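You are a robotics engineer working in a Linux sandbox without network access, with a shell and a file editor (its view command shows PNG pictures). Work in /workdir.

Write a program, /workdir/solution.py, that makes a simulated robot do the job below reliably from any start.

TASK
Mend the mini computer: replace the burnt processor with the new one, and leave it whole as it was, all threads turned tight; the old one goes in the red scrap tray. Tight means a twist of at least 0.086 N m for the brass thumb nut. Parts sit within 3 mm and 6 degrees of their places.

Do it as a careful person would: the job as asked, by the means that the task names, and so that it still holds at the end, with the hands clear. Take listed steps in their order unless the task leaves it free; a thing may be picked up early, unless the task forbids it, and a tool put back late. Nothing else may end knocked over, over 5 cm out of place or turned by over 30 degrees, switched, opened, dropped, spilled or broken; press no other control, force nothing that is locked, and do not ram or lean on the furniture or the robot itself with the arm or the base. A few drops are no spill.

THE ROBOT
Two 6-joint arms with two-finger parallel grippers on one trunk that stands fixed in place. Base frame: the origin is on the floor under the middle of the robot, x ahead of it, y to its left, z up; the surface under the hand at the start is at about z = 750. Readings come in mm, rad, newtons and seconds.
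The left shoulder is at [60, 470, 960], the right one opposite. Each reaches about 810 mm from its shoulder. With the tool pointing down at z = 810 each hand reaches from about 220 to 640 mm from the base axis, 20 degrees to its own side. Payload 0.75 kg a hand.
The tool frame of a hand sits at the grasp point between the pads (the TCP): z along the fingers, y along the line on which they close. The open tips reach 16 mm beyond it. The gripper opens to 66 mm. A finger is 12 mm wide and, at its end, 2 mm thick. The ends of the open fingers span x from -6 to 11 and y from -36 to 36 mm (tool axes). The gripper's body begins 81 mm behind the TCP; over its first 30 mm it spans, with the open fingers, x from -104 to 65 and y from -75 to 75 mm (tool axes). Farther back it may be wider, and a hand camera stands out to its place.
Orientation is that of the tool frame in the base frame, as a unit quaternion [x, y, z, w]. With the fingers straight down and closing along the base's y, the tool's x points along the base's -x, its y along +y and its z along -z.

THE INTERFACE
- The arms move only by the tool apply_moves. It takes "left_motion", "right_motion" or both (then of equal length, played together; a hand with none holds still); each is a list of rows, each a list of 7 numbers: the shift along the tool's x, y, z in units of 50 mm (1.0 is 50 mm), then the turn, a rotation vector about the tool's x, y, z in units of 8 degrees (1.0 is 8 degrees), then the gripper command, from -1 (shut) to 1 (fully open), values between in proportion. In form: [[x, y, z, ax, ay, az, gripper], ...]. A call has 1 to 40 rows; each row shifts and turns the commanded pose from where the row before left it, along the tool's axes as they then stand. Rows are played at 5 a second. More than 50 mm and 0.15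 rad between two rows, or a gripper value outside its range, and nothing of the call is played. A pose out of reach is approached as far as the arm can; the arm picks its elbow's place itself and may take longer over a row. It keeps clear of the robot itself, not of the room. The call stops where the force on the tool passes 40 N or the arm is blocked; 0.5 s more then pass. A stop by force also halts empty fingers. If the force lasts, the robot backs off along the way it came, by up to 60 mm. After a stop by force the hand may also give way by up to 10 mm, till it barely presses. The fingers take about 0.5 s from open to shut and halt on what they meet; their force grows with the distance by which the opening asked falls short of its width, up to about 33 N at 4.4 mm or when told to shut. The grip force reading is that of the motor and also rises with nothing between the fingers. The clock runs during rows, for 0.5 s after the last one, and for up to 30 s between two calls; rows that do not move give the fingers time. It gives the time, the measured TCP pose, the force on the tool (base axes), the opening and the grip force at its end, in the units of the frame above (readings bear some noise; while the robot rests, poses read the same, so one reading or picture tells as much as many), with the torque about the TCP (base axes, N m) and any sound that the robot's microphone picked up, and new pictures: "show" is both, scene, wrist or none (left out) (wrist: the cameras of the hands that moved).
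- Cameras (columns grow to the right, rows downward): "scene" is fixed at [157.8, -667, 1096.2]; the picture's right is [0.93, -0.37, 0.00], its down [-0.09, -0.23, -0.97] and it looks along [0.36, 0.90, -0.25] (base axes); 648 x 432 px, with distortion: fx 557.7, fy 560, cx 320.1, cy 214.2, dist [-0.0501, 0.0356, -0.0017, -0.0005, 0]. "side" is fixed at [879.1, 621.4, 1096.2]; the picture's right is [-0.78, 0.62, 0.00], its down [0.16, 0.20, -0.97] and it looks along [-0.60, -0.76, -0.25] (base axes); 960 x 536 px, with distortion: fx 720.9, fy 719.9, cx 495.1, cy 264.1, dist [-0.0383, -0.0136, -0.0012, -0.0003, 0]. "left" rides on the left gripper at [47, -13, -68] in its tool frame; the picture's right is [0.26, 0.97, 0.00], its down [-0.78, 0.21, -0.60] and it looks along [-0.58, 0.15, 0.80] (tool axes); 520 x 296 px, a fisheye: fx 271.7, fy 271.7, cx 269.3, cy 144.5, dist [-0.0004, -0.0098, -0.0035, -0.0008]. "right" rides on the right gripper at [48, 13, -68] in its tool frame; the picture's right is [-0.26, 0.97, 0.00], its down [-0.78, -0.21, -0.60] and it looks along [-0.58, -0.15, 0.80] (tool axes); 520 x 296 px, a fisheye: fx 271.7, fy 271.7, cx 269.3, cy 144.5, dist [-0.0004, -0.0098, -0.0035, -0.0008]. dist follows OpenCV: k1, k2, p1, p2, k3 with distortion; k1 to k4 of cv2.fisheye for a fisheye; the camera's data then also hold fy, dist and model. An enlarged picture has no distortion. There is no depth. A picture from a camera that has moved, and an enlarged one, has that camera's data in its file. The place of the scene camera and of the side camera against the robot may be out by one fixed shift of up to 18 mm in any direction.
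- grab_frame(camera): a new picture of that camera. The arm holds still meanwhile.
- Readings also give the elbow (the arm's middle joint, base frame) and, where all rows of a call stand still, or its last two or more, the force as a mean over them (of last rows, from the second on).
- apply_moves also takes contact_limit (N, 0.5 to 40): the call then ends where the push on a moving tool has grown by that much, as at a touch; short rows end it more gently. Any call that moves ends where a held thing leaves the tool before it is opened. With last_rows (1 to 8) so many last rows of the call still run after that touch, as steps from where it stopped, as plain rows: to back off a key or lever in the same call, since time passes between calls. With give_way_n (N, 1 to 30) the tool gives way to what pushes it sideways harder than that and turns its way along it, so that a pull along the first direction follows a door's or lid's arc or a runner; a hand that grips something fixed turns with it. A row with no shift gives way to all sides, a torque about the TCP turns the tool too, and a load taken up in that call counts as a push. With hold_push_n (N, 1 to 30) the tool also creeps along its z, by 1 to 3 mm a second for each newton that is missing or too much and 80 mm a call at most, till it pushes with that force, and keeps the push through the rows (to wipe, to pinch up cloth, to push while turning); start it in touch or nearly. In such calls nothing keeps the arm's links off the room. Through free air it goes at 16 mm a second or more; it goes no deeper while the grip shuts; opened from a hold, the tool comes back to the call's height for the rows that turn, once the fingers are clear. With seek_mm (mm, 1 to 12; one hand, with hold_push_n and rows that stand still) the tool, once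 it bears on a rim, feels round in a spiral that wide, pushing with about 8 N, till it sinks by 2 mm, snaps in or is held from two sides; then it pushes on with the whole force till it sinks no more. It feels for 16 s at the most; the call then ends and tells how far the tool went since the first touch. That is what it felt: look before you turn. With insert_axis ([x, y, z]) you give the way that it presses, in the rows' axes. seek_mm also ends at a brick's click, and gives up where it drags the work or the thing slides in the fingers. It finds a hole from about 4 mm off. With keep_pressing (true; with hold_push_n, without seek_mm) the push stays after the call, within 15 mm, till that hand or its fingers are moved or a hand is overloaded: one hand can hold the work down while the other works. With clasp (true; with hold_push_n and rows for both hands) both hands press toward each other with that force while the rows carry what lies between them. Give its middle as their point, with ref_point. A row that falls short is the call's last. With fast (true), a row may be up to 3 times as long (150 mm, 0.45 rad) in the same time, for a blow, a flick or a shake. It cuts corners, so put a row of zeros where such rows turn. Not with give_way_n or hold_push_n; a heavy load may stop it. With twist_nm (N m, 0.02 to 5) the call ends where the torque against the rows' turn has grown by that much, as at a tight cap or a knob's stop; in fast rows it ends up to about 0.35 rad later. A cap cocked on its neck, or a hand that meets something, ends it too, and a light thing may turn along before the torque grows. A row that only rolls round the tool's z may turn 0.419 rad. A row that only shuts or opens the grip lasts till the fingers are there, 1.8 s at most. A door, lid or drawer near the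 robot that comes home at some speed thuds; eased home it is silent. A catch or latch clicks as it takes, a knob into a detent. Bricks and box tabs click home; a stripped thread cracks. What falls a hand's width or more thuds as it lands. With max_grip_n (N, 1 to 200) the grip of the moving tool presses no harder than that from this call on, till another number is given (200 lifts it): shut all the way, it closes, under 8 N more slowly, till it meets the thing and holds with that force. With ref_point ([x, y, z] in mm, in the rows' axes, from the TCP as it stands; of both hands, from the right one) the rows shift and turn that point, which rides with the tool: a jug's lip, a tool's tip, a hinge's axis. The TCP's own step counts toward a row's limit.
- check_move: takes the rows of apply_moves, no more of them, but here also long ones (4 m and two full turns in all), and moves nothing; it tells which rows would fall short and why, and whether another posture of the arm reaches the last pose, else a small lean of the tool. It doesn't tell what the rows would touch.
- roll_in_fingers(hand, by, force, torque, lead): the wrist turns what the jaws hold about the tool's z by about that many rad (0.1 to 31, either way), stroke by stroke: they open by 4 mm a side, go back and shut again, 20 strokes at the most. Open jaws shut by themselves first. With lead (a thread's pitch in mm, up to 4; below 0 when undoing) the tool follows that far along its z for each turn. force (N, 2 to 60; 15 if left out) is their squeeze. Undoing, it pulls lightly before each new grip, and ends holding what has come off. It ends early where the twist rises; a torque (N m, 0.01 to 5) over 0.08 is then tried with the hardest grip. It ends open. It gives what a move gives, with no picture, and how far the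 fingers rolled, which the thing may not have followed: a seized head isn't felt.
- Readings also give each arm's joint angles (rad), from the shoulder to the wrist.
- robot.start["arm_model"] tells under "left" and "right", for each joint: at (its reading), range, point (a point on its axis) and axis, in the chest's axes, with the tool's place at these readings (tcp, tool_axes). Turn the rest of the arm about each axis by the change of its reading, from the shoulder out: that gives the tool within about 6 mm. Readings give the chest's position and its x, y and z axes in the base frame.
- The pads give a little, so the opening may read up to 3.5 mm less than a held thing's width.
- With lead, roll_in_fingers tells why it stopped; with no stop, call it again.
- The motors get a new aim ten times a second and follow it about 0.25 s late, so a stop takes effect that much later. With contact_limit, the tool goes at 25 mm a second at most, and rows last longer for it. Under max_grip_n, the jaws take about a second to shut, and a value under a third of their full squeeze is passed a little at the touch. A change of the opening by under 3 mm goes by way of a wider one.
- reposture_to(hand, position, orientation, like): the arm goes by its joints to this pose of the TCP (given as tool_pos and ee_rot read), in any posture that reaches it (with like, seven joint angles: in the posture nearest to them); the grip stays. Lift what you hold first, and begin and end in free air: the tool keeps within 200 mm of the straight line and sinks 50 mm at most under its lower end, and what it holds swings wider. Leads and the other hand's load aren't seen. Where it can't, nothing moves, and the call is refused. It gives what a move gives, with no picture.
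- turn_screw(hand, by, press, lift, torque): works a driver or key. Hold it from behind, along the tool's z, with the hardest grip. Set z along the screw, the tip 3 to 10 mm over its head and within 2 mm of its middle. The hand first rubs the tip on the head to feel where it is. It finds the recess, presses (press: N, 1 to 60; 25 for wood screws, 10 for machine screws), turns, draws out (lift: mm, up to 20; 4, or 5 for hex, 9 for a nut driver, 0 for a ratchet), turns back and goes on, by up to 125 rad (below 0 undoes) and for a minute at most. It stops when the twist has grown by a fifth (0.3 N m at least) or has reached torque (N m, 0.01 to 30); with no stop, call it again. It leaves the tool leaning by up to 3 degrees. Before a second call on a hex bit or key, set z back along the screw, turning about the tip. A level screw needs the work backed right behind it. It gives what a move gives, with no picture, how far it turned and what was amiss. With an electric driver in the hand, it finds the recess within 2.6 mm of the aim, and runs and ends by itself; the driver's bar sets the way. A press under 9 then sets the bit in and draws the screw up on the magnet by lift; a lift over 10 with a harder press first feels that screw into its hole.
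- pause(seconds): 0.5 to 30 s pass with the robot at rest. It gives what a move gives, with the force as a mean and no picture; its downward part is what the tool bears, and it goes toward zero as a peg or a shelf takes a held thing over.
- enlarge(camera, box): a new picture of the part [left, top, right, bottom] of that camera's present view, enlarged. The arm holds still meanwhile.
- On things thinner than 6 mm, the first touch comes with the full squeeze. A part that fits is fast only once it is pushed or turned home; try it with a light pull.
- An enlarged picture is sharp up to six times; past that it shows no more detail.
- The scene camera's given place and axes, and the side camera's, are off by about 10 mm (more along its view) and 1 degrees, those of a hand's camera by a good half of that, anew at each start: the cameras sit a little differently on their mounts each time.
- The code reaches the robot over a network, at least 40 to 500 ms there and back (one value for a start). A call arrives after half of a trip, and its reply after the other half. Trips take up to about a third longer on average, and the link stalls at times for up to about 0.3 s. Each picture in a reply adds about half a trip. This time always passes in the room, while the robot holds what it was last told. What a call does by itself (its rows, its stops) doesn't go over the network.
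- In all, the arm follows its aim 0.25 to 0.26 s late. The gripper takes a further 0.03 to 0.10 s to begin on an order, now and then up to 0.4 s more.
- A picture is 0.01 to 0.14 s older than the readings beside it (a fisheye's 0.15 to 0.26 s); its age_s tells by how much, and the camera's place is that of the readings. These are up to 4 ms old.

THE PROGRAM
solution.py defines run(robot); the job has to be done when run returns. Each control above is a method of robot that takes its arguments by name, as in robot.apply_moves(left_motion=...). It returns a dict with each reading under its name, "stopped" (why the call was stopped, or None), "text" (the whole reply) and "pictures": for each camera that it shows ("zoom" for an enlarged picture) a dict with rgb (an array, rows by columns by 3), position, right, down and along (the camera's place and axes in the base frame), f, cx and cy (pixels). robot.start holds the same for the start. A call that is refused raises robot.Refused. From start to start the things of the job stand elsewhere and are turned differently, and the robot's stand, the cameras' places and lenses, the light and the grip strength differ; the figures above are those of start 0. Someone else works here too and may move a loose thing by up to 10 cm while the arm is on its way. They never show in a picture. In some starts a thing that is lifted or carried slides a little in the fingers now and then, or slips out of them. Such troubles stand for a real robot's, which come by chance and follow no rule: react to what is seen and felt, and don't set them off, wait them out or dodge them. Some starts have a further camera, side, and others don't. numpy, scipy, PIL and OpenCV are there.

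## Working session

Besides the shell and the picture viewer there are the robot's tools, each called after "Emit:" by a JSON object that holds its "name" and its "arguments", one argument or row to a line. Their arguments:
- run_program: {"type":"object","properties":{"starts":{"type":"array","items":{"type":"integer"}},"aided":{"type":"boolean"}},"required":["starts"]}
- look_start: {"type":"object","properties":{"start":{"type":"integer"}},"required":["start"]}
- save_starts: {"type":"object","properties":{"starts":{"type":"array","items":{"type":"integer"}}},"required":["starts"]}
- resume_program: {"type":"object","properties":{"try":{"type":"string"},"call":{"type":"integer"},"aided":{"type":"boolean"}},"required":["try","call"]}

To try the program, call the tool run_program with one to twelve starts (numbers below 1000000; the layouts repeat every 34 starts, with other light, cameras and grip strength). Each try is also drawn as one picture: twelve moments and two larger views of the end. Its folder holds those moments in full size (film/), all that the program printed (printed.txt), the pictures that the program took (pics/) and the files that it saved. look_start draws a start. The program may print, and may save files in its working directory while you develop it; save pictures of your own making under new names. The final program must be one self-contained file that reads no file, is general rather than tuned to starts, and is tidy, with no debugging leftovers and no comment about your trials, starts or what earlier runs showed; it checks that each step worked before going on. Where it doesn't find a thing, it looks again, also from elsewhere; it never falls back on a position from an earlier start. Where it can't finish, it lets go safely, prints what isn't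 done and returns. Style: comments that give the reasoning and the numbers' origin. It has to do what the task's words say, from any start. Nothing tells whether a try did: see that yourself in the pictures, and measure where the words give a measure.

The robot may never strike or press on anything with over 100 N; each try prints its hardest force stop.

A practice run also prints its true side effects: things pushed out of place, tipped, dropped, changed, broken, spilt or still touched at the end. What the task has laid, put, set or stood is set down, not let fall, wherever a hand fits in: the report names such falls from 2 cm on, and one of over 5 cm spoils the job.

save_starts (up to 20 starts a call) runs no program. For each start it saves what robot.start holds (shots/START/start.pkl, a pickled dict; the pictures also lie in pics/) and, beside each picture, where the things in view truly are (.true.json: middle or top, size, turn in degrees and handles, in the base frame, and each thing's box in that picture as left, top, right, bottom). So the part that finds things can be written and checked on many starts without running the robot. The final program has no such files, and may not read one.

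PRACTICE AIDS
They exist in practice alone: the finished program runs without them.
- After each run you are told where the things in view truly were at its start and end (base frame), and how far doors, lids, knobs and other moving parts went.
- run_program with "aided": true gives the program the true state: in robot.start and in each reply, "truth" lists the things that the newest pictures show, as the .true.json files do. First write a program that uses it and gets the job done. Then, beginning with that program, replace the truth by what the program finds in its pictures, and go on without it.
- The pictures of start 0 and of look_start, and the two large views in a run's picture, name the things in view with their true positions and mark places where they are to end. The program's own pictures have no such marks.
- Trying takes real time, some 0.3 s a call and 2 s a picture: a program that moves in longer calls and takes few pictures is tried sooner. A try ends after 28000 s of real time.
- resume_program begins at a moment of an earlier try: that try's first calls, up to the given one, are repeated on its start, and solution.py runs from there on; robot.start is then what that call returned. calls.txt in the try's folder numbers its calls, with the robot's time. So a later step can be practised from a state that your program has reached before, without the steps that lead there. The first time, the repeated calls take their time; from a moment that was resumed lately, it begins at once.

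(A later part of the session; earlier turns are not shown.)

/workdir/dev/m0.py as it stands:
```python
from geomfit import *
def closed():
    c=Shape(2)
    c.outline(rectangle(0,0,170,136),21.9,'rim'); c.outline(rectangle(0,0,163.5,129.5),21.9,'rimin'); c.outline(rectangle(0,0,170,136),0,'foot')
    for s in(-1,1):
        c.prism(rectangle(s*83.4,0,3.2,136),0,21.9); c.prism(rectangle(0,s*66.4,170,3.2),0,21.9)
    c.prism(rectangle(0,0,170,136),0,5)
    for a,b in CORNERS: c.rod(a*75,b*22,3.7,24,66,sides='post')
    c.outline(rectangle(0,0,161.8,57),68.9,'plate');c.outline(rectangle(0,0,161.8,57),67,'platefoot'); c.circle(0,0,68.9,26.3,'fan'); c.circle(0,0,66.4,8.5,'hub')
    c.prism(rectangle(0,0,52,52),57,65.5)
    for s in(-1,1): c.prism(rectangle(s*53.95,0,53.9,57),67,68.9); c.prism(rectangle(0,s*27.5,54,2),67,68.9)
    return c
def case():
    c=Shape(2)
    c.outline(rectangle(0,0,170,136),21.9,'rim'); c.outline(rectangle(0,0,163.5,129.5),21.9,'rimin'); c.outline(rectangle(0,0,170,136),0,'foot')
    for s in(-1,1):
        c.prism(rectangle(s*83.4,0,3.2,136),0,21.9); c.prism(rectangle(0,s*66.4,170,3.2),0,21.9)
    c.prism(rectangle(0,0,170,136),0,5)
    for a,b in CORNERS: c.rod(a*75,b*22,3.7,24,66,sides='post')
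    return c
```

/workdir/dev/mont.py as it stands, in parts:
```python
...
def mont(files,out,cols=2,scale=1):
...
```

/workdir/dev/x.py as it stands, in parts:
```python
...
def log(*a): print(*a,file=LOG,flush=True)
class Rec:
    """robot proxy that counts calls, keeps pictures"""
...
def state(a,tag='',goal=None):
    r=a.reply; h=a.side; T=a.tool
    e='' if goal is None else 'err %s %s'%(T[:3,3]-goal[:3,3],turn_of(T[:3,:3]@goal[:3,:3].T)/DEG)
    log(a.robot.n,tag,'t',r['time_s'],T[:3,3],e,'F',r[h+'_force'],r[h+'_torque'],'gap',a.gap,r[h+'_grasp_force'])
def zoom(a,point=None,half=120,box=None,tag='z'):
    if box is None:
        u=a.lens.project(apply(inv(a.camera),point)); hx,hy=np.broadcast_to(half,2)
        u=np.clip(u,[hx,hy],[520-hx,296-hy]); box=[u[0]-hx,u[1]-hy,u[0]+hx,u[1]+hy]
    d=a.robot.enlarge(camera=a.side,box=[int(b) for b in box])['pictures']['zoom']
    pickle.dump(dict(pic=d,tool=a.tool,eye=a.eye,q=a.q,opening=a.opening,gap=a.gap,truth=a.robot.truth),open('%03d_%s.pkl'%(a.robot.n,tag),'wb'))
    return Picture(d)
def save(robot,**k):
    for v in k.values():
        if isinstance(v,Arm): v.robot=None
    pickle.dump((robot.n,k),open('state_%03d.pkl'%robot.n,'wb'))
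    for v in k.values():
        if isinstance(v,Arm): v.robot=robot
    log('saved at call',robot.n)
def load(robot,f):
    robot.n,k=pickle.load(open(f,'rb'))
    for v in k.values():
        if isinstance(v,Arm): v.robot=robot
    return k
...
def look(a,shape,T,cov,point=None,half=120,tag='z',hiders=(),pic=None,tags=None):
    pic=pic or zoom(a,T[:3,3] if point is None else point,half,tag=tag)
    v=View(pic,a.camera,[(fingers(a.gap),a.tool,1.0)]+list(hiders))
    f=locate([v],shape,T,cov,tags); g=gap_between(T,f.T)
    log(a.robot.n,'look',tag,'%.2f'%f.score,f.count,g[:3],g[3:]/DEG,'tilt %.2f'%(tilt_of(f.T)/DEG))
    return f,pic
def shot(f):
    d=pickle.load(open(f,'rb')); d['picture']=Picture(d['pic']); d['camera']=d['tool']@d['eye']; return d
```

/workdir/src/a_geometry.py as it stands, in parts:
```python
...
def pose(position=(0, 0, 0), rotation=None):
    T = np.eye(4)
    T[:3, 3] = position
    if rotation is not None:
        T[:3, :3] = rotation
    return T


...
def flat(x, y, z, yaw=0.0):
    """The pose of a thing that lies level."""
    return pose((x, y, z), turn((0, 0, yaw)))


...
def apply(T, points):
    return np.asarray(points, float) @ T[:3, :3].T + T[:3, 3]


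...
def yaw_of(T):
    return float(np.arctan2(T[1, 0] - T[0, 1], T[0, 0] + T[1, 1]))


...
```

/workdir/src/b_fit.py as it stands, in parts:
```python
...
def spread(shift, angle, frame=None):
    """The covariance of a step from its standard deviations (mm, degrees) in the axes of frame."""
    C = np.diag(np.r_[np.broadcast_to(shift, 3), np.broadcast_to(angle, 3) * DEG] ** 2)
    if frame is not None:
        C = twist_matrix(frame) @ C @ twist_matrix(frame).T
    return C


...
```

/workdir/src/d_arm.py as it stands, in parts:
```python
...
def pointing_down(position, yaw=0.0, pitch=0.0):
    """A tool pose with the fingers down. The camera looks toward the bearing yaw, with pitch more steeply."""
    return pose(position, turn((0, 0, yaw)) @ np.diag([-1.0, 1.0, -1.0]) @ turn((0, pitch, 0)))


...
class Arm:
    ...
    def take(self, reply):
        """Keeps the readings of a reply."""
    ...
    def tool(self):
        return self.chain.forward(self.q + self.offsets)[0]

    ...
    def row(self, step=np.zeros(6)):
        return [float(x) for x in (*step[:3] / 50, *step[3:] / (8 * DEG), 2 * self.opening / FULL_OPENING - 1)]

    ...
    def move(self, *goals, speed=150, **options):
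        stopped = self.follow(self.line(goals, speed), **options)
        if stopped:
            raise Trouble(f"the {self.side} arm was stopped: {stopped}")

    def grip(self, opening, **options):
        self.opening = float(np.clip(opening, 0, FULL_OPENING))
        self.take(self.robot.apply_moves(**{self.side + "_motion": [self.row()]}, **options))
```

View /tmp/m.png

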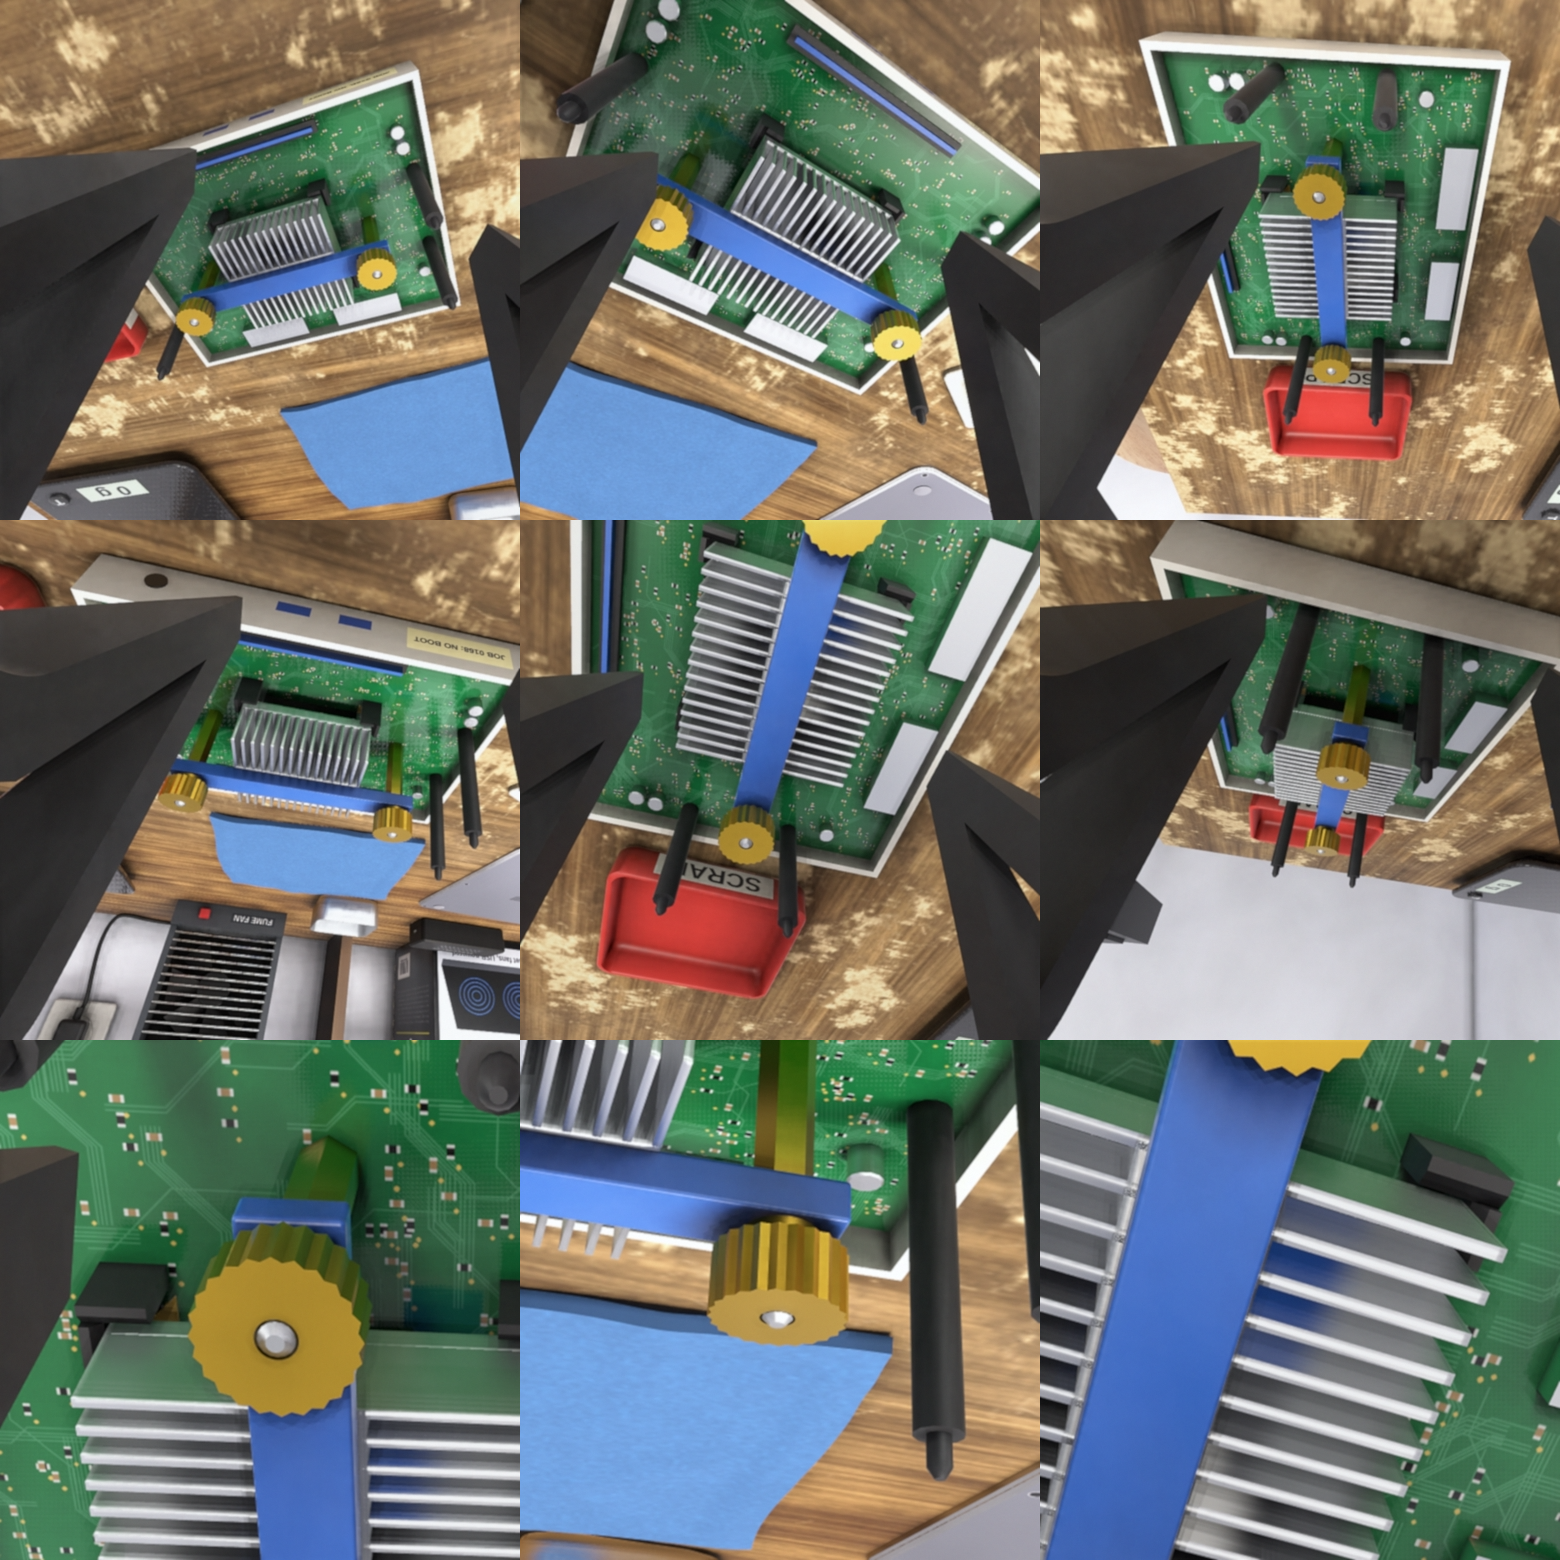

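```bash
cd /workdir && cat > solution.py <<'E'
import sys; sys.path.insert(0,'/workdir/dev')
from x import *
from m0 import case
def run(robot):
    robot=Rec(robot); k=load(robot,'/workdir/runs/010_start13/state_071.pkl'); L,R,C=k['L'],k['R'],k['C']
    sh=case(); L.opening=36
    N=np.array([-46,0,0]); yaw=60*DEG
    L.move(C@pointing_down(N+[0,0,130],yaw))
    for z in (95,88,88):
        g=C@pointing_down(N+[0,0,z],yaw); L.move(g,speed=60); state(L,'hover',g)
        f,_=look(L,sh,C,spread(2,.7),apply(C,N+[0,0,60]),140); C=flat(*f.T[:3,3],yaw_of(f.T)); log('   rel',(inv(f.T)@L.tool)[:3,3])
    g=C@pointing_down(N+[0,0,72],yaw); L.move(g,speed=30); state(L,'down',g); zoom(L,apply(C,N+[0,0,60]),70,tag='at')
    save(robot,L=L,R=R,C=C)
    for i in range(6):
        t0=time.time(); r=L.take(robot.roll_in_fingers(hand='left',by=-12.6,lead=-0.7,force=15)); state(L,'rolled'); log(time.time()-t0,{k:v for k,v in r.items() if not k.startswith(('left','right','text','chest'))})
        zoom(L,apply(C,N+[0,0,60]),70,tag='rolled'); log([t for t in robot.truth if 'nut' in t['name']])
        if L.gap<19: break
    save(robot,L=L,R=R,C=C)
E
```

```text
(no output)
```

Emit:
{"name": "resume_program", "arguments": {
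  "try": "010_start13",
  "call": 71,
  "aided": true
}}

```text
start 13: the program ran to its end; ended at 160 s after 13 calls; force stops 0; side effects: none; picture: runs/011_start13/film.png
truly, at the start (base frame, mm): opened mini computer middle [374.0, 102.0, 787.0], turned -87.0 degrees; new processor middle [400.0, 277.0, 764.0], turned -118.0 degrees; finned heat sink middle [374.0, 102.0, 786.0], turned -87.0 degrees; blue clamp bar middle [374.0, 102.0, 800.0], turned -87.0 degrees; fan bracket middle [374.0, 102.0, 814.0], turned -87.0 degrees; red scrap tray top [378.0, -58.0, 754.0], turned -179.0 degrees; red scrap tray middle [378.0, -58.0, 761.0], turned -179.0 degrees; chip rest middle [400.0, 277.0, 756.0], turned -118.0 degrees; kitchen scale tare button middle [584.0, -190.0, 769.0], slid to -0.0 (shut 0.0, open 2.0); microfibre cloth middle [613.0, 138.0, 753.0]; kitchen scale middle [670.0, -135.0, 759.0], turned -90.0 degrees
truly, at the end (base frame, mm): opened mini computer middle [375.0, 103.0, 787.0], turned -87.0 degrees; new processor middle [400.0, 277.0, 764.0], turned -118.0 degrees; finned heat sink middle [374.0, 103.0, 786.0], turned -87.0 degrees; blue clamp bar middle [374.0, 103.0, 800.0], turned -87.0 degrees; brass thumb nut middle [373.0, 149.0, 809.0], turned 33.0 degrees; brass thumb nut middle [377.0, 57.0, 809.0], turned -87.0 degrees; fan bracket middle [392.0, 532.0, 757.0], turned 0.0 degrees; red scrap tray top [378.0, -58.0, 754.0], turned -179.0 degrees; chip rest middle [400.0, 277.0, 756.0], turned -118.0 degrees; red scrap tray middle [378.0, -58.0, 761.0], turned -179.0 degrees; microfibre cloth middle [613.0, 138.0, 753.0]; kitchen scale tare button middle [584.0, -190.0, 769.0], slid to -0.0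 (shut 0.0, open 2.0); laptop bottom cover middle [610.0, 443.0, 752.0], turned -95.0 degrees; steel screw dish middle [750.0, 200.0, 765.0], turned -90.0 degrees; kitchen scale middle [670.0, -135.0, 759.0], turned -90.0 degrees
truly, parts that move: kitchen scale tare button slides from 0 (shut) to 2 (open) mm: -0 at the start, -0 to -0 on the way, -0 at the end
```

```bash
cd /workdir/runs/011_start13 && cat log.txt; ls *.pkl; python - <<'E'
import sys; sys.path.insert(0,'/workdir/dev')
from x import *
fs=sorted(glob.glob('0*_z.pkl'))[-1:]+sorted(glob.glob('0*_at.pkl'))+sorted(glob.glob('0*_rolled.pkl'))
mont([shot(f)['picture'].rgb for f in fs],'/tmp/m.png',3)
E
```

```text
73 hover t 93.7 [373.79 142.11 844.22] err [-2.97  0.06 -0.75] [-0.19  0.07 -0.04] F [1.7, -1.6, 4.8] [0.32, 0.21, -0.03] gap 35.9 0.0
74 look z 0.94 203 [0.35 0.25 0.32] [-0.11  0.02 -0.05] tilt 0.11
   rel [-46.59  -3.42  93.91]
75 hover t 94.9 [376.87 141.14 838.35] err [-0.19 -0.58  0.06] [ 0.12 -0.25 -0.15] F [-6.9, 7.1, 2.6] [0.21, 0.33, 0.01] gap 35.9 0.1
76 look z 0.94 199 [-0.31  0.04 -0.31] [-0.17  0.07 -0.02] tilt 0.19
   rel [-45.24  -0.53  88.31]
77 hover t 96.3 [377.35 142.19 836.15] err [ 0.26  0.17 -1.83] [-0.16 -0.04 -0.04] F [1.6, -1.8, 4.0] [0.29, 0.19, -0.01] gap 35.9 0.0
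78 look z 0.94 195 [-0.25  0.35 -0.16] [-0.15  0.09  0.09] tilt 0.18
   rel [-46.03  -0.24  86.27]
79 down t 97.9 [378.11 142.73 820.59] err [ 0.76  0.44 -1.22] [-0.16 -0.04  0.16] F [1.8, -1.2, 5.0] [0.25, 0.27, 0.03] gap 35.9 0.2
saved at call 80
  # 81 roll_in_fingers {'hand': 'left', 'by': -12.6, 'lead': -0.7, 'force': 15} ['stopped: the force on the tool changed by as much as was asked; the commanded pose is now the measured one', 'fingers rolled: -2.304', 'strokes: 4']
81 rolled t 154.1 [376.46 142.53 831.88]  F [-3.6, 3.7, -0.6] [-0.23, -0.24, 0.01] gap 66.0 0.1
43.19244074821472 {'stopped': 'the force on the tool changed by as much as was asked; the commanded pose is now the measured one', 'time_s': 154.1, 'fingers rolled': -2.304, 'strokes': 4, 'truth': [{'name': 'opened mini computer', 'centre': [375.0, 103.0, 787.0], 'size': [170.0, 136.0, 75.0], 'yaw': -87.0, 'tilt': 0, 'foot_top_z': [750.0, 825.0]}, {'name': 'new processor', 'centre': [400.0, 277.0, 764.0], 'size': [38.0, 38.0, 4.0], 'yaw': -118.0, 'tilt': 0, 'foot_top_z': [762.0, 766.0]}, {'name': 'finned heat sink', 'centre': [374.0, 103.0, 786.0], 'size': [56.0, 56.0, 22.0], 'yaw': -87.0, 'tilt': 0, 'foot_top_z': [775.0, 797.0]}, {'name': 'blue clamp bar', 'centre': [374.0, 103.0, 800.0], 'size': [108.0, 12.0, 6.0], 'yaw': -87.0, 'tilt': 0, 'foot_top_z': [797.0, 803.0]}, {'name': 'brass thumb nut', 'centre': [373.0, 149.0, 809.0], 'size': [18.0, 17.0, 12.0], 'yaw': 33.0, 'tilt': 0, 'foot_top_z': [803.0, 815.0]}, {'name': 'brass thumb nut', 'centre': [377.0, 57.0, 809.0], 'size': [18.0, 17.0, 12.0], 'yaw': -87.0, 'tilt': 0, 'foot_top_z': [803.0, 815.0]}, {'name': 'fan bracket', 'centre': [392.0, 532.0, 757.0], 'size': [162.0, 57.0, 15.0], 'yaw': 0.0, 'tilt': 0, 'foot_top_z': [750.0, 764.0]}, {'name': 'red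 scrap tray', 'top': [378.0, -58.0, 754.0], 'size': [88.0, 74.0], 'yaw': -179.0}, {'name': 'chip rest', 'centre': [400.0, 277.0, 756.0], 'size': [60.0, 60.0, 12.0], 'yaw': -118.0, 'tilt': 0, 'foot_top_z': [750.0, 762.0]}, {'name': 'red scrap tray', 'centre': [378.0, -58.0, 761.0], 'size': [100.0, 85.0, 22.0], 'yaw': -179.0, 'tilt': 0, 'foot_top_z': [750.0, 772.0]}, {'name': 'microfibre cloth', 'centre': [613.0, 138.0, 753.0], 'corners': [[708.0, 60.0, 753.0], [689.0, 236.0, 753.0], [512.0, 218.0, 753.0], [532.0, 42.0, 753.0]], 'top_z': 755.0}, {'name': 'kitchen scale tare button', 'centre': [584.0, -190.0, 769.0], 'handles': [[584.0, -190.0, 771.0]], 'moves': 'slides', 'axis': [0.0, 0.0, -1.0], 'now': -0.0, 'shut_open': [0.0, 2.0]}, {'name': 'laptop bottom cover', 'centre': [610.0, 443.0, 752.0], 'size': [309.0, 217.0, 4.0], 'yaw': -95.0, 'tilt': 0, 'foot_top_z': [750.0, 754.0]}, {'name': 'steel screw dish', 'centre': [750.0, 200.0, 765.0], 'size': [75.0, 75.0, 30.0], 'yaw': -90.0, 'tilt': 0, 'foot_top_z': [750.0, 780.0]}, {'name': 'kitchen scale', 'centre': [670.0, -135.0, 759.0], 'size': [170.0, 220.0, 18.0], 'yaw': -90.0, 'tilt': 0, 'foot_top_z': [750.0, 768.0]}], 'pictures': {}}
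[{'name': 'brass thumb nut', 'centre': [373.0, 149.0, 809.0], 'size': [18.0, 17.0, 12.0], 'yaw': 33.0, 'tilt': 0, 'foot_top_z': [803.0, 815.0]}, {'name': 'brass thumb nut', 'centre': [377.0, 57.0, 809.0], 'size': [18.0, 17.0, 12.0], 'yaw': -87.0, 'tilt': 0, 'foot_top_z': [803.0, 815.0]}]
  # 83 roll_in_fingers {'hand': 'left', 'by': -12.6, 'lead': -0.7, 'force': 15} ['fingers rolled: 0.0', 'strokes: 0', 'stopped: the jaws are shut, and hold nothing']
83 rolled t 159.4 [375.93 142.56 831.89]  F [-1.6, 2.3, 0.5] [-0.21, -0.24, -0.01] gap 0.3 16.1
3.265401601791382 {'stopped': 'the jaws are shut, and hold nothing', 'time_s': 159.4, 'fingers rolled': 0.0, 'strokes': 0, 'truth': [{'name': 'opened mini computer', 'centre': [375.0, 103.0, 787.0], 'size': [170.0, 136.0, 75.0], 'yaw': -87.0, 'tilt': 0, 'foot_top_z': [750.0, 825.0]}, {'name': 'new processor', 'centre': [400.0, 277.0, 764.0], 'size': [38.0, 38.0, 4.0], 'yaw': -118.0, 'tilt': 0, 'foot_top_z': [762.0, 766.0]}, {'name': 'finned heat sink', 'centre': [374.0, 103.0, 786.0], 'size': [56.0, 56.0, 22.0], 'yaw': -87.0, 'tilt': 0, 'foot_top_z': [775.0, 797.0]}, {'name': 'blue clamp bar', 'centre': [374.0, 103.0, 800.0], 'size': [108.0, 12.0, 6.0], 'yaw': -87.0, 'tilt': 0, 'foot_top_z': [797.0, 803.0]}, {'name': 'brass thumb nut', 'centre': [373.0, 149.0, 809.0], 'size': [18.0, 17.0, 12.0], 'yaw': 33.0, 'tilt': 0, 'foot_top_z': [803.0, 815.0]}, {'name': 'brass thumb nut', 'centre': [377.0, 57.0, 809.0], 'size': [18.0, 17.0, 12.0], 'yaw': -87.0, 'tilt': 0, 'foot_top_z': [803.0, 815.0]}, {'name': 'fan bracket', 'centre': [392.0, 532.0, 757.0], 'size': [162.0, 57.0, 15.0], 'yaw': 0.0, 'tilt': 0, 'foot_top_z': [750.0, 764.0]}, {'name': 'red scrap tray', 'top': [378.0, -58.0, 754.0], 'size': [88.0, 74.0], 'yaw': -179.0}, {'name':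 'chip rest', 'centre': [400.0, 277.0, 756.0], 'size': [60.0, 60.0, 12.0], 'yaw': -118.0, 'tilt': 0, 'foot_top_z': [750.0, 762.0]}, {'name': 'red scrap tray', 'centre': [378.0, -58.0, 761.0], 'size': [100.0, 85.0, 22.0], 'yaw': -179.0, 'tilt': 0, 'foot_top_z': [750.0, 772.0]}, {'name': 'microfibre cloth', 'centre': [613.0, 138.0, 753.0], 'corners': [[708.0, 60.0, 753.0], [689.0, 236.0, 753.0], [512.0, 218.0, 753.0], [532.0, 42.0, 753.0]], 'top_z': 755.0}, {'name': 'kitchen scale tare button', 'centre': [584.0, -190.0, 769.0], 'handles': [[584.0, -190.0, 771.0]], 'moves': 'slides', 'axis': [0.0, 0.0, -1.0], 'now': -0.0, 'shut_open': [0.0, 2.0]}, {'name': 'laptop bottom cover', 'centre': [610.0, 443.0, 752.0], 'size': [309.0, 217.0, 4.0], 'yaw': -95.0, 'tilt': 0, 'foot_top_z': [750.0, 754.0]}, {'name': 'steel screw dish', 'centre': [750.0, 200.0, 765.0], 'size': [75.0, 75.0, 30.0], 'yaw': -90.0, 'tilt': 0, 'foot_top_z': [750.0, 780.0]}, {'name': 'kitchen scale', 'centre': [670.0, -135.0, 759.0], 'size': [170.0, 220.0, 18.0], 'yaw': -90.0, 'tilt': 0, 'foot_top_z': [750.0, 768.0]}], 'pictures': {}}
[{'name': 'brass thumb nut', 'centre': [373.0, 149.0, 809.0], 'size': [18.0, 17.0, 12.0], 'yaw': 33.0, 'tilt': 0, 'foot_top_z': [803.0, 815.0]}, {'name': 'brass thumb nut', 'centre': [377.0, 57.0, 809.0], 'size': [18.0, 17.0, 12.0], 'yaw': -87.0, 'tilt': 0, 'foot_top_z': [803.0, 815.0]}]
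saved at call 84
074_z.pkl
076_z.pkl
078_z.pkl
080_at.pkl
082_rolled.pkl
084_rolled.pkl
state_080.pkl
state_084.pkl
```

View /tmp/m.png

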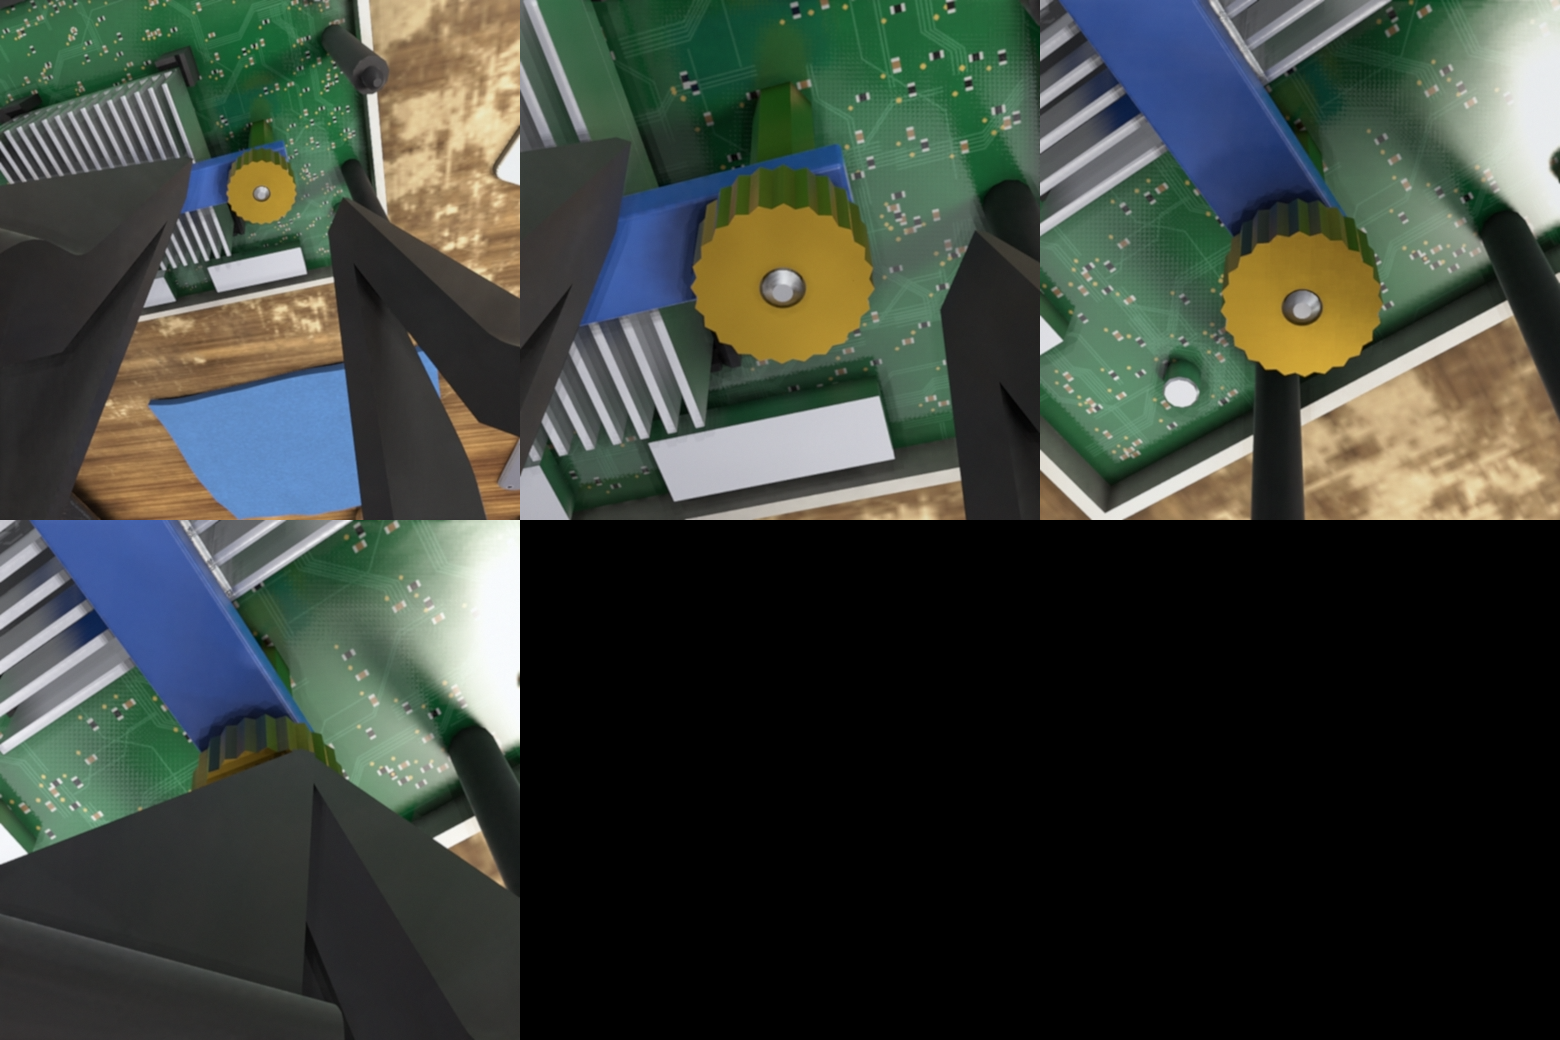

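```bash
cd /workdir
cat >> src/d_arm.py <<'E'

    def roll_rows(self, angle, rate=0.41):
        """Rows that turn the last joint alone, so that the fingers turn about their own axis."""
        count = int(np.ceil(abs(angle) / rate))
        sense = np.sign(self.chain.axes[5] @ self.chain.tool[:3, 2])
        self.aim[5] += angle
        return [self.row(np.r_[0, 0, 0, 0, 0, sense * angle / count])] * count

    def run(self, rows, **options):
        return self.take(self.robot.apply_moves(**{self.side + "_motion": rows}, **options))["stopped"]
E
cat > solution.py <<'E'
import sys; sys.path.insert(0,'/workdir/dev')
from x import *
from m0 import case
def nuts(robot): return [(t['centre'],t['yaw'],t['tilt']) for t in robot.truth if 'nut' in t['name'] or 'mini' in t['name']]
def run(robot):
    robot=Rec(robot); k=load(robot,'/workdir/runs/011_start13/state_080.pkl'); L,R,C=k['L'],k['R'],k['C']
    N=np.array([-46,0,0]); log(L.q)
    L.opening=28
    L.run(L.roll_rows(-2.7-L.aim[5])+[L.row()]); state(L,'back'); log(L.q)
    for i in range(7):
        L.grip(0); state(L,'shut')
        s=L.run(L.roll_rows(5.4,.41 if i<4 else .8)+[L.row()],**({} if i<4 else dict(fast=True))); state(L,'turned'); log(L.q,s)
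        L.grip(28); state(L,'open')
        s=L.run(L.roll_rows(-5.4,.41 if i<2 else .8)+[L.row()],**({} if i<2 else dict(fast=True))); state(L,'back'); log(L.q,s)
        zoom(L,apply(C,N+[0,0,60]),70,tag='rolled'); log(nuts(robot))
        save(robot,L=L,R=R,C=C)
        if max(t[0][2] for t in nuts(robot))>813: break
E
```

```text
(no output)
```

Emit:
{"name": "resume_program", "arguments": {
  "try": "011_start13",
  "call": 80,
  "aided": true
}}

```text
start 13: the program crashed; ended at 126 s after 15 calls; force stops 0; side effects: none; picture: runs/012_start13/film.png
truly, at the start (base frame, mm): opened mini computer middle [374.0, 102.0, 787.0], turned -87.0 degrees; new processor middle [400.0, 277.0, 764.0], turned -118.0 degrees; finned heat sink middle [374.0, 102.0, 786.0], turned -87.0 degrees; blue clamp bar middle [374.0, 102.0, 800.0], turned -87.0 degrees; fan bracket middle [374.0, 102.0, 814.0], turned -87.0 degrees; red scrap tray top [378.0, -58.0, 754.0], turned -179.0 degrees; red scrap tray middle [378.0, -58.0, 761.0], turned -179.0 degrees; chip rest middle [400.0, 277.0, 756.0], turned -118.0 degrees; kitchen scale tare button middle [584.0, -190.0, 769.0], slid to -0.0 (shut 0.0, open 2.0); microfibre cloth middle [613.0, 138.0, 753.0]; kitchen scale middle [670.0, -135.0, 759.0], turned -90.0 degrees
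truly, at the end (base frame, mm): opened mini computer middle [374.0, 103.0, 787.0], turned -87.0 degrees; new processor middle [400.0, 277.0, 764.0], turned -118.0 degrees; finned heat sink middle [374.0, 103.0, 786.0], turned -86.0 degrees; blue clamp bar middle [374.0, 103.0, 801.0], turned -86.0 degrees; brass thumb nut middle [372.0, 149.0, 811.0], turned 110.0 degrees; brass thumb nut middle [377.0, 57.0, 809.0], turned -87.0 degrees; fan bracket middle [392.0, 532.0, 757.0], turned 0.0 degrees; red scrap tray top [378.0, -58.0, 754.0], turned -179.0 degrees; chip rest middle [400.0, 277.0, 756.0], turned -118.0 degrees; red scrap tray middle [378.0, -58.0, 761.0], turned -179.0 degrees; microfibre cloth middle [613.0, 138.0, 753.0]; kitchen scale tare button middle [584.0, -190.0, 769.0], slid to -0.0 (shut 0.0, open 2.0); laptop bottom cover middle [610.0, 443.0, 752.0], turned -95.0 degrees; steel screw dish middle [750.0, 200.0, 765.0], turned -90.0 degrees; kitchen scale middle [670.0, -135.0, 759.0], turned -90.0 degrees
truly, parts that move: kitchen scale tare button slides from 0 (shut) to 2 (open) mm: -0 at the start, -0 to -0 on the way, -0 at the end
Traceback (most recent call last):
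  File "solution.py", line 14, in run
    s=L.run(L.roll_rows(-5.4,.41 if i<2 else .8)+[L.row()],**({} if i<2 else dict(fast=True))); state(L,'back'); log(L.q,s)
  File "/workdir/src/d_arm.py", line 199, in run
    return self.take(self.robot.apply_moves(**{self.side + "_motion": rows}, **options))["stopped"]
                     ~~~~~~~~~~~~~~~~~~~~~~^^^^^^^^^^^^^^^^^^^^^^^^^^^^^^^^^^^^^^^^^^^^
  File "/workdir/dev/x.py", line 13, in call
    r=f(**k); s.n+=1
Refused: row 1 steps farther than a row can; nothing moved
```

```bash
cd /workdir/runs/012_start13 && cat log.txt
```

```text
[ 0.8   0.53  1.62 -0.03  1.02  0.35]
81 back t 100.4 [378.05 143.8  818.73]  F [-1.2, 1.6, 2.1] [-0.1, -0.03, 0.04] gap 27.9 0.1
[ 0.8   0.53  1.63 -0.03  1.02 -2.7 ]
82 shut t 101.4 [377.16 142.93 818.73]  F [0.7, -0.9, 2.6] [0.15, 0.22, 0.08] gap 15.7 33.0
83 turned t 105.0 [376.68 142.29 819.22]  F [4.0, -5.4, 4.3] [0.11, 0.41, 0.0] gap 15.7 33.3
[ 0.8   0.53  1.62 -0.03  1.02  2.69] None
84 open t 106.4 [376.68 142.29 819.22]  F [-1.5, 0.6, -0.7] [-0.19, -0.17, 0.01] gap 28.1 0.0
85 back t 110.0 [376.46 144.13 818.32]  F [-4.8, 5.3, 0.5] [-0.3, -0.19, 0.09] gap 28.1 0.0
[ 0.8   0.54  1.62 -0.03  1.02 -2.7 ] None
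[([374.0, 103.0, 787.0], -87.0, 0), ([371.0, 148.0, 809.0], -142.0, 0), ([377.0, 57.0, 809.0], -87.0, 0)]
saved at call 86
87 shut t 111.2 [376.5  143.61 818.32]  F [-1.1, 1.8, 2.0] [-0.09, 0.03, 0.01] gap 16.9 33.0
88 turned t 114.8 [377.43 144.13 819.23]  F [1.0, -0.9, 4.9] [-0.01, -0.07, 0.0] gap 16.8 33.3
[ 0.8   0.53  1.62 -0.03  1.02  2.69] None
89 open t 116.3 [376.5  143.79 819.23]  F [-0.6, 1.3, -1.7] [-0.21, -0.2, 0.03] gap 27.8 0.1
90 back t 119.8 [377.3  143.27 818.31]  F [-0.2, -0.1, 2.9] [0.24, 0.26, 0.07] gap 27.8 0.1
[ 0.8   0.54  1.62 -0.03  1.02 -2.7 ] None
[([374.0, 103.0, 787.0], -87.0, 0), ([372.0, 149.0, 810.0], 167.0, 0), ([377.0, 57.0, 809.0], -87.0, 0)]
saved at call 91
92 shut t 121.0 [377.06 143.04 818.31]  F [-4.6, 4.6, 0.7] [-0.33, -0.21, 0.01] gap 16.9 32.7
93 turned t 124.6 [376.94 143.1  819.23]  F [-2.4, 2.9, 1.8] [-0.01, 0.22, 0.02] gap 16.2 32.7
[ 0.8   0.53  1.62 -0.03  1.02  2.69] None
94 open t 126.0 [377.06 143.21 819.23]  F [-1.8, 1.3, -0.7] [-0.16, -0.16, 0.02] gap 28.3 0.0
```

```bash
cd /workdir && cat > solution.py <<'E'
import sys; sys.path.insert(0,'/workdir/dev')
from x import *
from m0 import case
def nuts(robot): return [(t['centre'],t['yaw'],t['tilt']) for t in robot.truth if 'nut' in t['name'] or 'mini' in t['name']]
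def run(robot):
    robot=Rec(robot); k=load(robot,'/workdir/runs/012_start13/state_091.pkl'); L,R,C=k['L'],k['R'],k['C']
    N=np.array([-46,0,0]); z=71.5+1.2
    for i in range(18):
        T=L.tool; g=pose(np.r_[T[:2,3],750+z],T[:3,:3])
        if abs(T[2,3]-g[2,3])>1: L.move(g); state(L,'lift',g)
        L.opening=0; s=L.run([L.row()]+L.roll_rows(5.4)+[L.row()]); state(L,'turned'); z+=.6
        L.opening=28; s=L.run([L.row()]+L.roll_rows(-5.4)+[L.row()])
        zoom(L,apply(C,N+[0,0,z-8]),70,tag='rolled'); log(i+3,nuts(robot))
        save(robot,L=L,R=R,C=C)
        if max(t[2] for t in nuts(robot))>3: break
E
```

```text
(no output)
```

Emit:
{"name": "resume_program", "arguments": {
  "try": "012_start13",
  "call": 91,
  "aided": true
}}

```text
start 13: the program ran to its end; ended at 293 s after 72 calls; force stops 0; side effects: none; picture: runs/013_start13/film.png
truly, at the start (base frame, mm): opened mini computer middle [374.0, 102.0, 787.0], turned -87.0 degrees; new processor middle [400.0, 277.0, 764.0], turned -118.0 degrees; finned heat sink middle [374.0, 102.0, 786.0], turned -87.0 degrees; blue clamp bar middle [374.0, 102.0, 800.0], turned -87.0 degrees; fan bracket middle [374.0, 102.0, 814.0], turned -87.0 degrees; red scrap tray top [378.0, -58.0, 754.0], turned -179.0 degrees; red scrap tray middle [378.0, -58.0, 761.0], turned -179.0 degrees; chip rest middle [400.0, 277.0, 756.0], turned -118.0 degrees; kitchen scale tare button middle [584.0, -190.0, 769.0], slid to -0.0 (shut 0.0, open 2.0); microfibre cloth middle [613.0, 138.0, 753.0]; kitchen scale middle [670.0, -135.0, 759.0], turned -90.0 degrees
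truly, at the end (base frame, mm): opened mini computer middle [379.0, 98.0, 787.0], turned -88.0 degrees; new processor middle [400.0, 277.0, 764.0], turned -118.0 degrees; finned heat sink middle [378.0, 98.0, 786.0], turned -88.0 degrees; blue clamp bar middle [378.0, 98.0, 801.0], turned -88.0 degrees; brass thumb nut middle [377.0, 145.0, 813.0], turned 144.0 degrees; brass thumb nut middle [380.0, 52.0, 809.0], turned -88.0 degrees; red scrap tray top [378.0, -58.0, 754.0], turned -179.0 degrees; chip rest middle [400.0, 277.0, 756.0], turned -118.0 degrees; red scrap tray middle [378.0, -58.0, 761.0], turned -179.0 degrees; microfibre cloth middle [613.0, 138.0, 753.0]; kitchen scale tare button middle [584.0, -190.0, 769.0], slid to -0.0 (shut 0.0, open 2.0); steel screw dish middle [750.0, 200.0, 765.0], turned -90.0 degrees; laptop bottom cover middle [610.0, 443.0, 752.0], turned -95.0 degrees; kitchen scale middle [670.0, -135.0, 759.0], turned -90.0 degrees
truly, parts that move: kitchen scale tare button slides from 0 (shut) to 2 (open) mm: -0 at the start, -0 to -0 on the way, -0 at the end
```

```bash
cd /workdir/runs/013_start13 && grep -v saved log.txt | cut -c1-150;  python - <<'E'
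import sys; sys.path.insert(0,'/workdir/dev')
from x import *
fs=sorted(glob.glob('*_rolled.pkl'))
mont([shot(f)['picture'].rgb for f in fs],'/tmp/m.png',6,.5)
E
```

```text
92 lift t 120.4 [378.87 141.65 826.62] err [ 1.57 -1.62  3.92] [-0.53 -0.52  0.  ] F [1.9, -1.6, -6.5] [-0.08, -0.07, -0.01] gap 27.7 0.0
93 turned t 124.3 [377.14 140.98 827.38]  F [-4.6, 4.3, -0.4] [0.12, 0.04, -0.1] gap 16.1 32.1
3 [([374.0, 103.0, 787.0], -87.0, 0), ([372.0, 149.0, 811.0], 113.0, 0), ([377.0, 57.0, 809.0], -87.0, 0)]
96 lift t 130.3 [381.1  140.31 822.91] err [ 0.58 -0.62 -0.39] [-0.08 -0.08 -0.24] F [2.3, -1.7, 4.6] [0.22, 0.23, 0.05] gap 27.9 0.1
97 turned t 134.3 [380.84 136.46 822.96]  F [6.1, -6.2, 1.3] [0.24, 0.04, -0.09] gap 13.3 33.4
4 [([376.0, 103.0, 787.0], -87.0, 0), ([373.0, 149.0, 811.0], 47.0, 0), ([379.0, 57.0, 809.0], -87.0, 0)]
100 lift t 139.4 [380.96 139.49 823.67] err [ 0.87 -0.9  -0.23] [-0.16 -0.16  0.  ] F [0.4, -0.2, -8.3] [-0.29, -0.21, 0.02] gap 28.2 0.0
101 turned t 143.4 [380.69 138.62 824.67]  F [1.7, -1.9, -4.7] [-0.02, -0.32, -0.06] gap 15.6 33.3
5 [([377.0, 103.0, 787.0], -87.0, 0), ([374.0, 149.0, 812.0], -109.0, 0), ([379.0, 57.0, 809.0], -87.0, 0)]
104 lift t 149.0 [380.77 139.68 824.12] err [ 0.01  1.31 -0.38] [-0.04 -0.04  0.11] F [1.6, -2.2, 5.2] [0.3, 0.21, 0.04] gap 27.5 0.1
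105 turned t 153.0 [380.25 139.08 824.92]  F [-7.3, 7.2, 3.8] [-0.42, -0.11, 0.02] gap 16.1 33.3
6 [([377.0, 102.0, 787.0], -87.0, 0), ([374.0, 148.0, 812.0], -161.0, 0), ([379.0, 56.0, 809.0], -87.0, 0)]
108 lift t 158.9 [381.3  140.96 826.39] err [-0.18  0.2   1.29] [0.08 0.08 0.  ] F [1.6, -0.5, -7.2] [-0.16, -0.14, 0.02] gap 28.1 0.1
109 turned t 162.9 [381.86 139.59 827.82]  F [-2.1, 2.8, -1.9] [-0.1, -0.3, -0.15] gap 15.8 32.8
7 [([378.0, 101.0, 787.0], -87.0, 0), ([376.0, 147.0, 813.0], 145.0, 0), ([380.0, 55.0, 809.0], -87.0, 0)]
112 lift t 169.3 [383.31 137.55 824.5 ] err [ 0.48 -0.5  -1.2 ] [-0.04 -0.04 -0.12] F [1.4, -1.6, 3.5] [0.24, 0.22, 0.02] gap 28.3 0.1
113 turned t 173.3 [382.78 136.93 823.95]  F [-4.5, 3.8, 0.3] [-0.28, -0.19, -0.01] gap 15.7 32.8
8 [([379.0, 100.0, 787.0], -88.0, 0), ([377.0, 146.0, 813.0], 90.0, 0), ([380.0, 54.0, 809.0], -88.0, 0)]
116 lift t 178.7 [382.13 138.3  829.5 ] err [ 0.95 -0.97  3.2 ] [-0.04 -0.04 -0.28] F [5.6, -5.4, -5.0] [0.25, 0.22, 0.05] gap 27.6 0.0
117 turned t 182.7 [382.96 138.45 830.22]  F [-2.7, 2.3, 0.0] [-0.21, -0.27, -0.05] gap 16.2 33.6
9 [([379.0, 99.0, 787.0], -88.0, 0), ([377.0, 145.0, 813.0], 38.0, 0), ([380.0, 53.0, 809.0], -88.0, 0)]
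120 lift t 187.8 [384.06 138.12 825.  ] err [ 0.09 -0.1  -1.9 ] [-0.08 -0.08 -0.18] F [1.7, -2.3, 4.2] [0.24, 0.22, 0.03] gap 28.2 0.1
121 turned t 191.8 [382.54 138.04 824.83]  F [-7.8, 8.6, 4.0] [-0.25, -0.15, 0.0] gap 16.6 33.0
10 [([379.0, 99.0, 787.0], -88.0, 0), ([377.0, 145.0, 813.0], -12.0, 0), ([380.0, 53.0, 809.0], -88.0, 0)]
124 lift t 197.8 [382.94 139.28 827.54] err [ 0.24 -0.23  0.04] [ 0.21  0.2  -0.4 ] F [1.0, 0.3, -8.1] [-0.19, -0.2, -0.01] gap 27.8 0.0
125 turned t 201.8 [382.31 138.29 828.41]  F [0.3, 0.5, -0.2] [-0.08, -0.13, -0.03] gap 16.4 33.2
11 [([379.0, 99.0, 787.0], -88.0, 0), ([377.0, 145.0, 813.0], -61.0, 0), ([380.0, 53.0, 809.0], -88.0, 0)]
128 lift t 206.9 [383.64 138.56 827.54] err [-0.36  0.37 -0.56] [ 0.21  0.2  -0.  ] F [-2.5, 1.4, 3.5] [0.27, 0.24, 0.04] gap 27.7 0.1
129 turned t 210.9 [382.06 139.04 826.52]  F [0.1, -0.8, 5.7] [0.29, 0.2, -0.07] gap 16.3 33.0
12 [([379.0, 99.0, 787.0], -88.0, 0), ([377.0, 145.0, 813.0], -113.0, 0), ([380.0, 53.0, 809.0], -88.0, 0)]
132 lift t 216.9 [382.3  137.64 828.  ] err [ 0.06 -0.54 -0.7 ] [-0.07  0.07 -0.28] F [0.3, -0.4, -6.0] [-0.1, -0.07, 0.0] gap 28.3 0.2
133 turned t 220.9 [383.06 137.51 830.37]  F [3.4, -2.7, 0.1] [0.1, 0.05, -0.03] gap 16.7 33.0
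13 [([379.0, 99.0, 787.0], -88.0, 0), ([377.0, 144.0, 813.0], -163.0, 0), ([380.0, 53.0, 809.0], -88.0, 0)]
136 lift t 226.6 [383.32 138.4  829.75] err [-0.65  0.67  0.45] [ 0.   -0.   -0.23] F [1.9, -1.4, 3.9] [0.23, 0.25, 0.01] gap 27.9 0.1
137 turned t 230.6 [382.27 138.33 828.83]  F [-0.6, -0.2, 5.0] [0.22, 0.15, -0.06] gap 16.3 33.4
14 [([379.0, 99.0, 787.0], -88.0, 0), ([377.0, 144.0, 813.0], 145.0, 0), ([380.0, 53.0, 809.0], -88.0, 0)]
140 lift t 236.6 [382.91 138.34 829.85] err [ 0.26 -0.26 -0.05] [-0.08 -0.08 -0.4 ] F [-0.1, 0.6, -7.3] [-0.25, -0.25, 0.04] gap 28.1 0.1
141 turned t 240.6 [382.21 137.9  832.06]  F [0.2, -0.1, 0.2] [0.12, 0.13, -0.01] gap 16.4 32.9
15 [([379.0, 98.0, 787.0], -88.0, 0), ([377.0, 144.0, 813.0], 92.0, 0), ([380.0, 52.0, 809.0], -88.0, 0)]
144 lift t 245.7 [384.49 137.69 831.3 ] err [0.39 0.09 0.8 ] [-0.06 -0.19 -0.06] F [1.8, -0.2, 5.1] [0.26, 0.23, 0.0] gap 27.7 0.0
145 turned t 249.7 [382.32 136.94 829.85]  F [-0.2, -0.8, 7.8] [0.13, 0.24, -0.04] gap 15.8 32.5
16 [([379.0, 98.0, 787.0], -88.0, 0), ([377.0, 145.0, 813.0], 37.0, 0), ([380.0, 52.0, 809.0], -88.0, 0)]
148 lift t 255.7 [381.13 139.34 829.76] err [-0.14  0.15 -1.34] [-0.04 -0.04  0.  ] F [2.0, -3.0, -6.1] [-0.07, -0.04, 0.01] gap 27.9 0.0
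149 turned t 259.7 [381.95 138.67 833.09]  F [7.1, -7.5, -5.9] [0.13, 0.06, -0.08] gap 16.0 33.1
17 [([379.0, 98.0, 787.0], -88.0, 0), ([377.0, 144.0, 813.0], 2.0, 0), ([380.0, 52.0, 809.0], -88.0, 0)]
152 lift t 265.6 [382.2  138.72 831.14] err [-0.31  0.31 -0.56] [-0.04 -0.04  0.11] F [2.2, -1.4, 3.8] [0.25, 0.24, 0.0] gap 28.3 0.1
153 turned t 269.6 [381.82 139.29 830.22]  F [-1.6, 2.4, 1.1] [-0.25, -0.27, -0.07] gap 16.0 33.2
18 [([379.0, 98.0, 787.0], -88.0, 0), ([377.0, 144.0, 813.0], -35.0, 0), ([380.0, 52.0, 809.0], -88.0, 0)]
156 lift t 274.8 [380.41 140.08 832.68] err [-0.5   0.03  0.38] [-0.11  0.03 -0.05] F [1.2, -0.5, -7.8] [-0.21, -0.2, 0.01] gap 28.3 0.1
157 turned t 278.8 [380.88 139.28 834.37]  F [-0.1, 1.1, -4.5] [-0.33, -0.21, 0.04] gap 0.1 24.6
19 [([379.0, 98.0, 787.0], -88.0, 0), ([377.0, 144.0, 813.0], -35.0, 0), ([380.0, 52.0, 809.0], -88.0, 0)]
160 lift t 284.3 [381.32 139.14 833.19] err [-0.47  0.48  0.29] [ 0.04  0.04 -0.34] F [1.4, -2.1, 4.6] [0.27, 0.26, 0.03] gap 28.1 0.1
161 turned t 288.3 [380.14 137.98 832.99]  F [-3.7, 2.8, 3.4] [0.11, 0.12, -0.08] gap 0.0 26.1
20 [([379.0, 98.0, 787.0], -88.0, 0), ([377.0, 145.0, 813.0], 144.0, 0), ([380.0, 52.0, 809.0], -88.0, 0)]
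```

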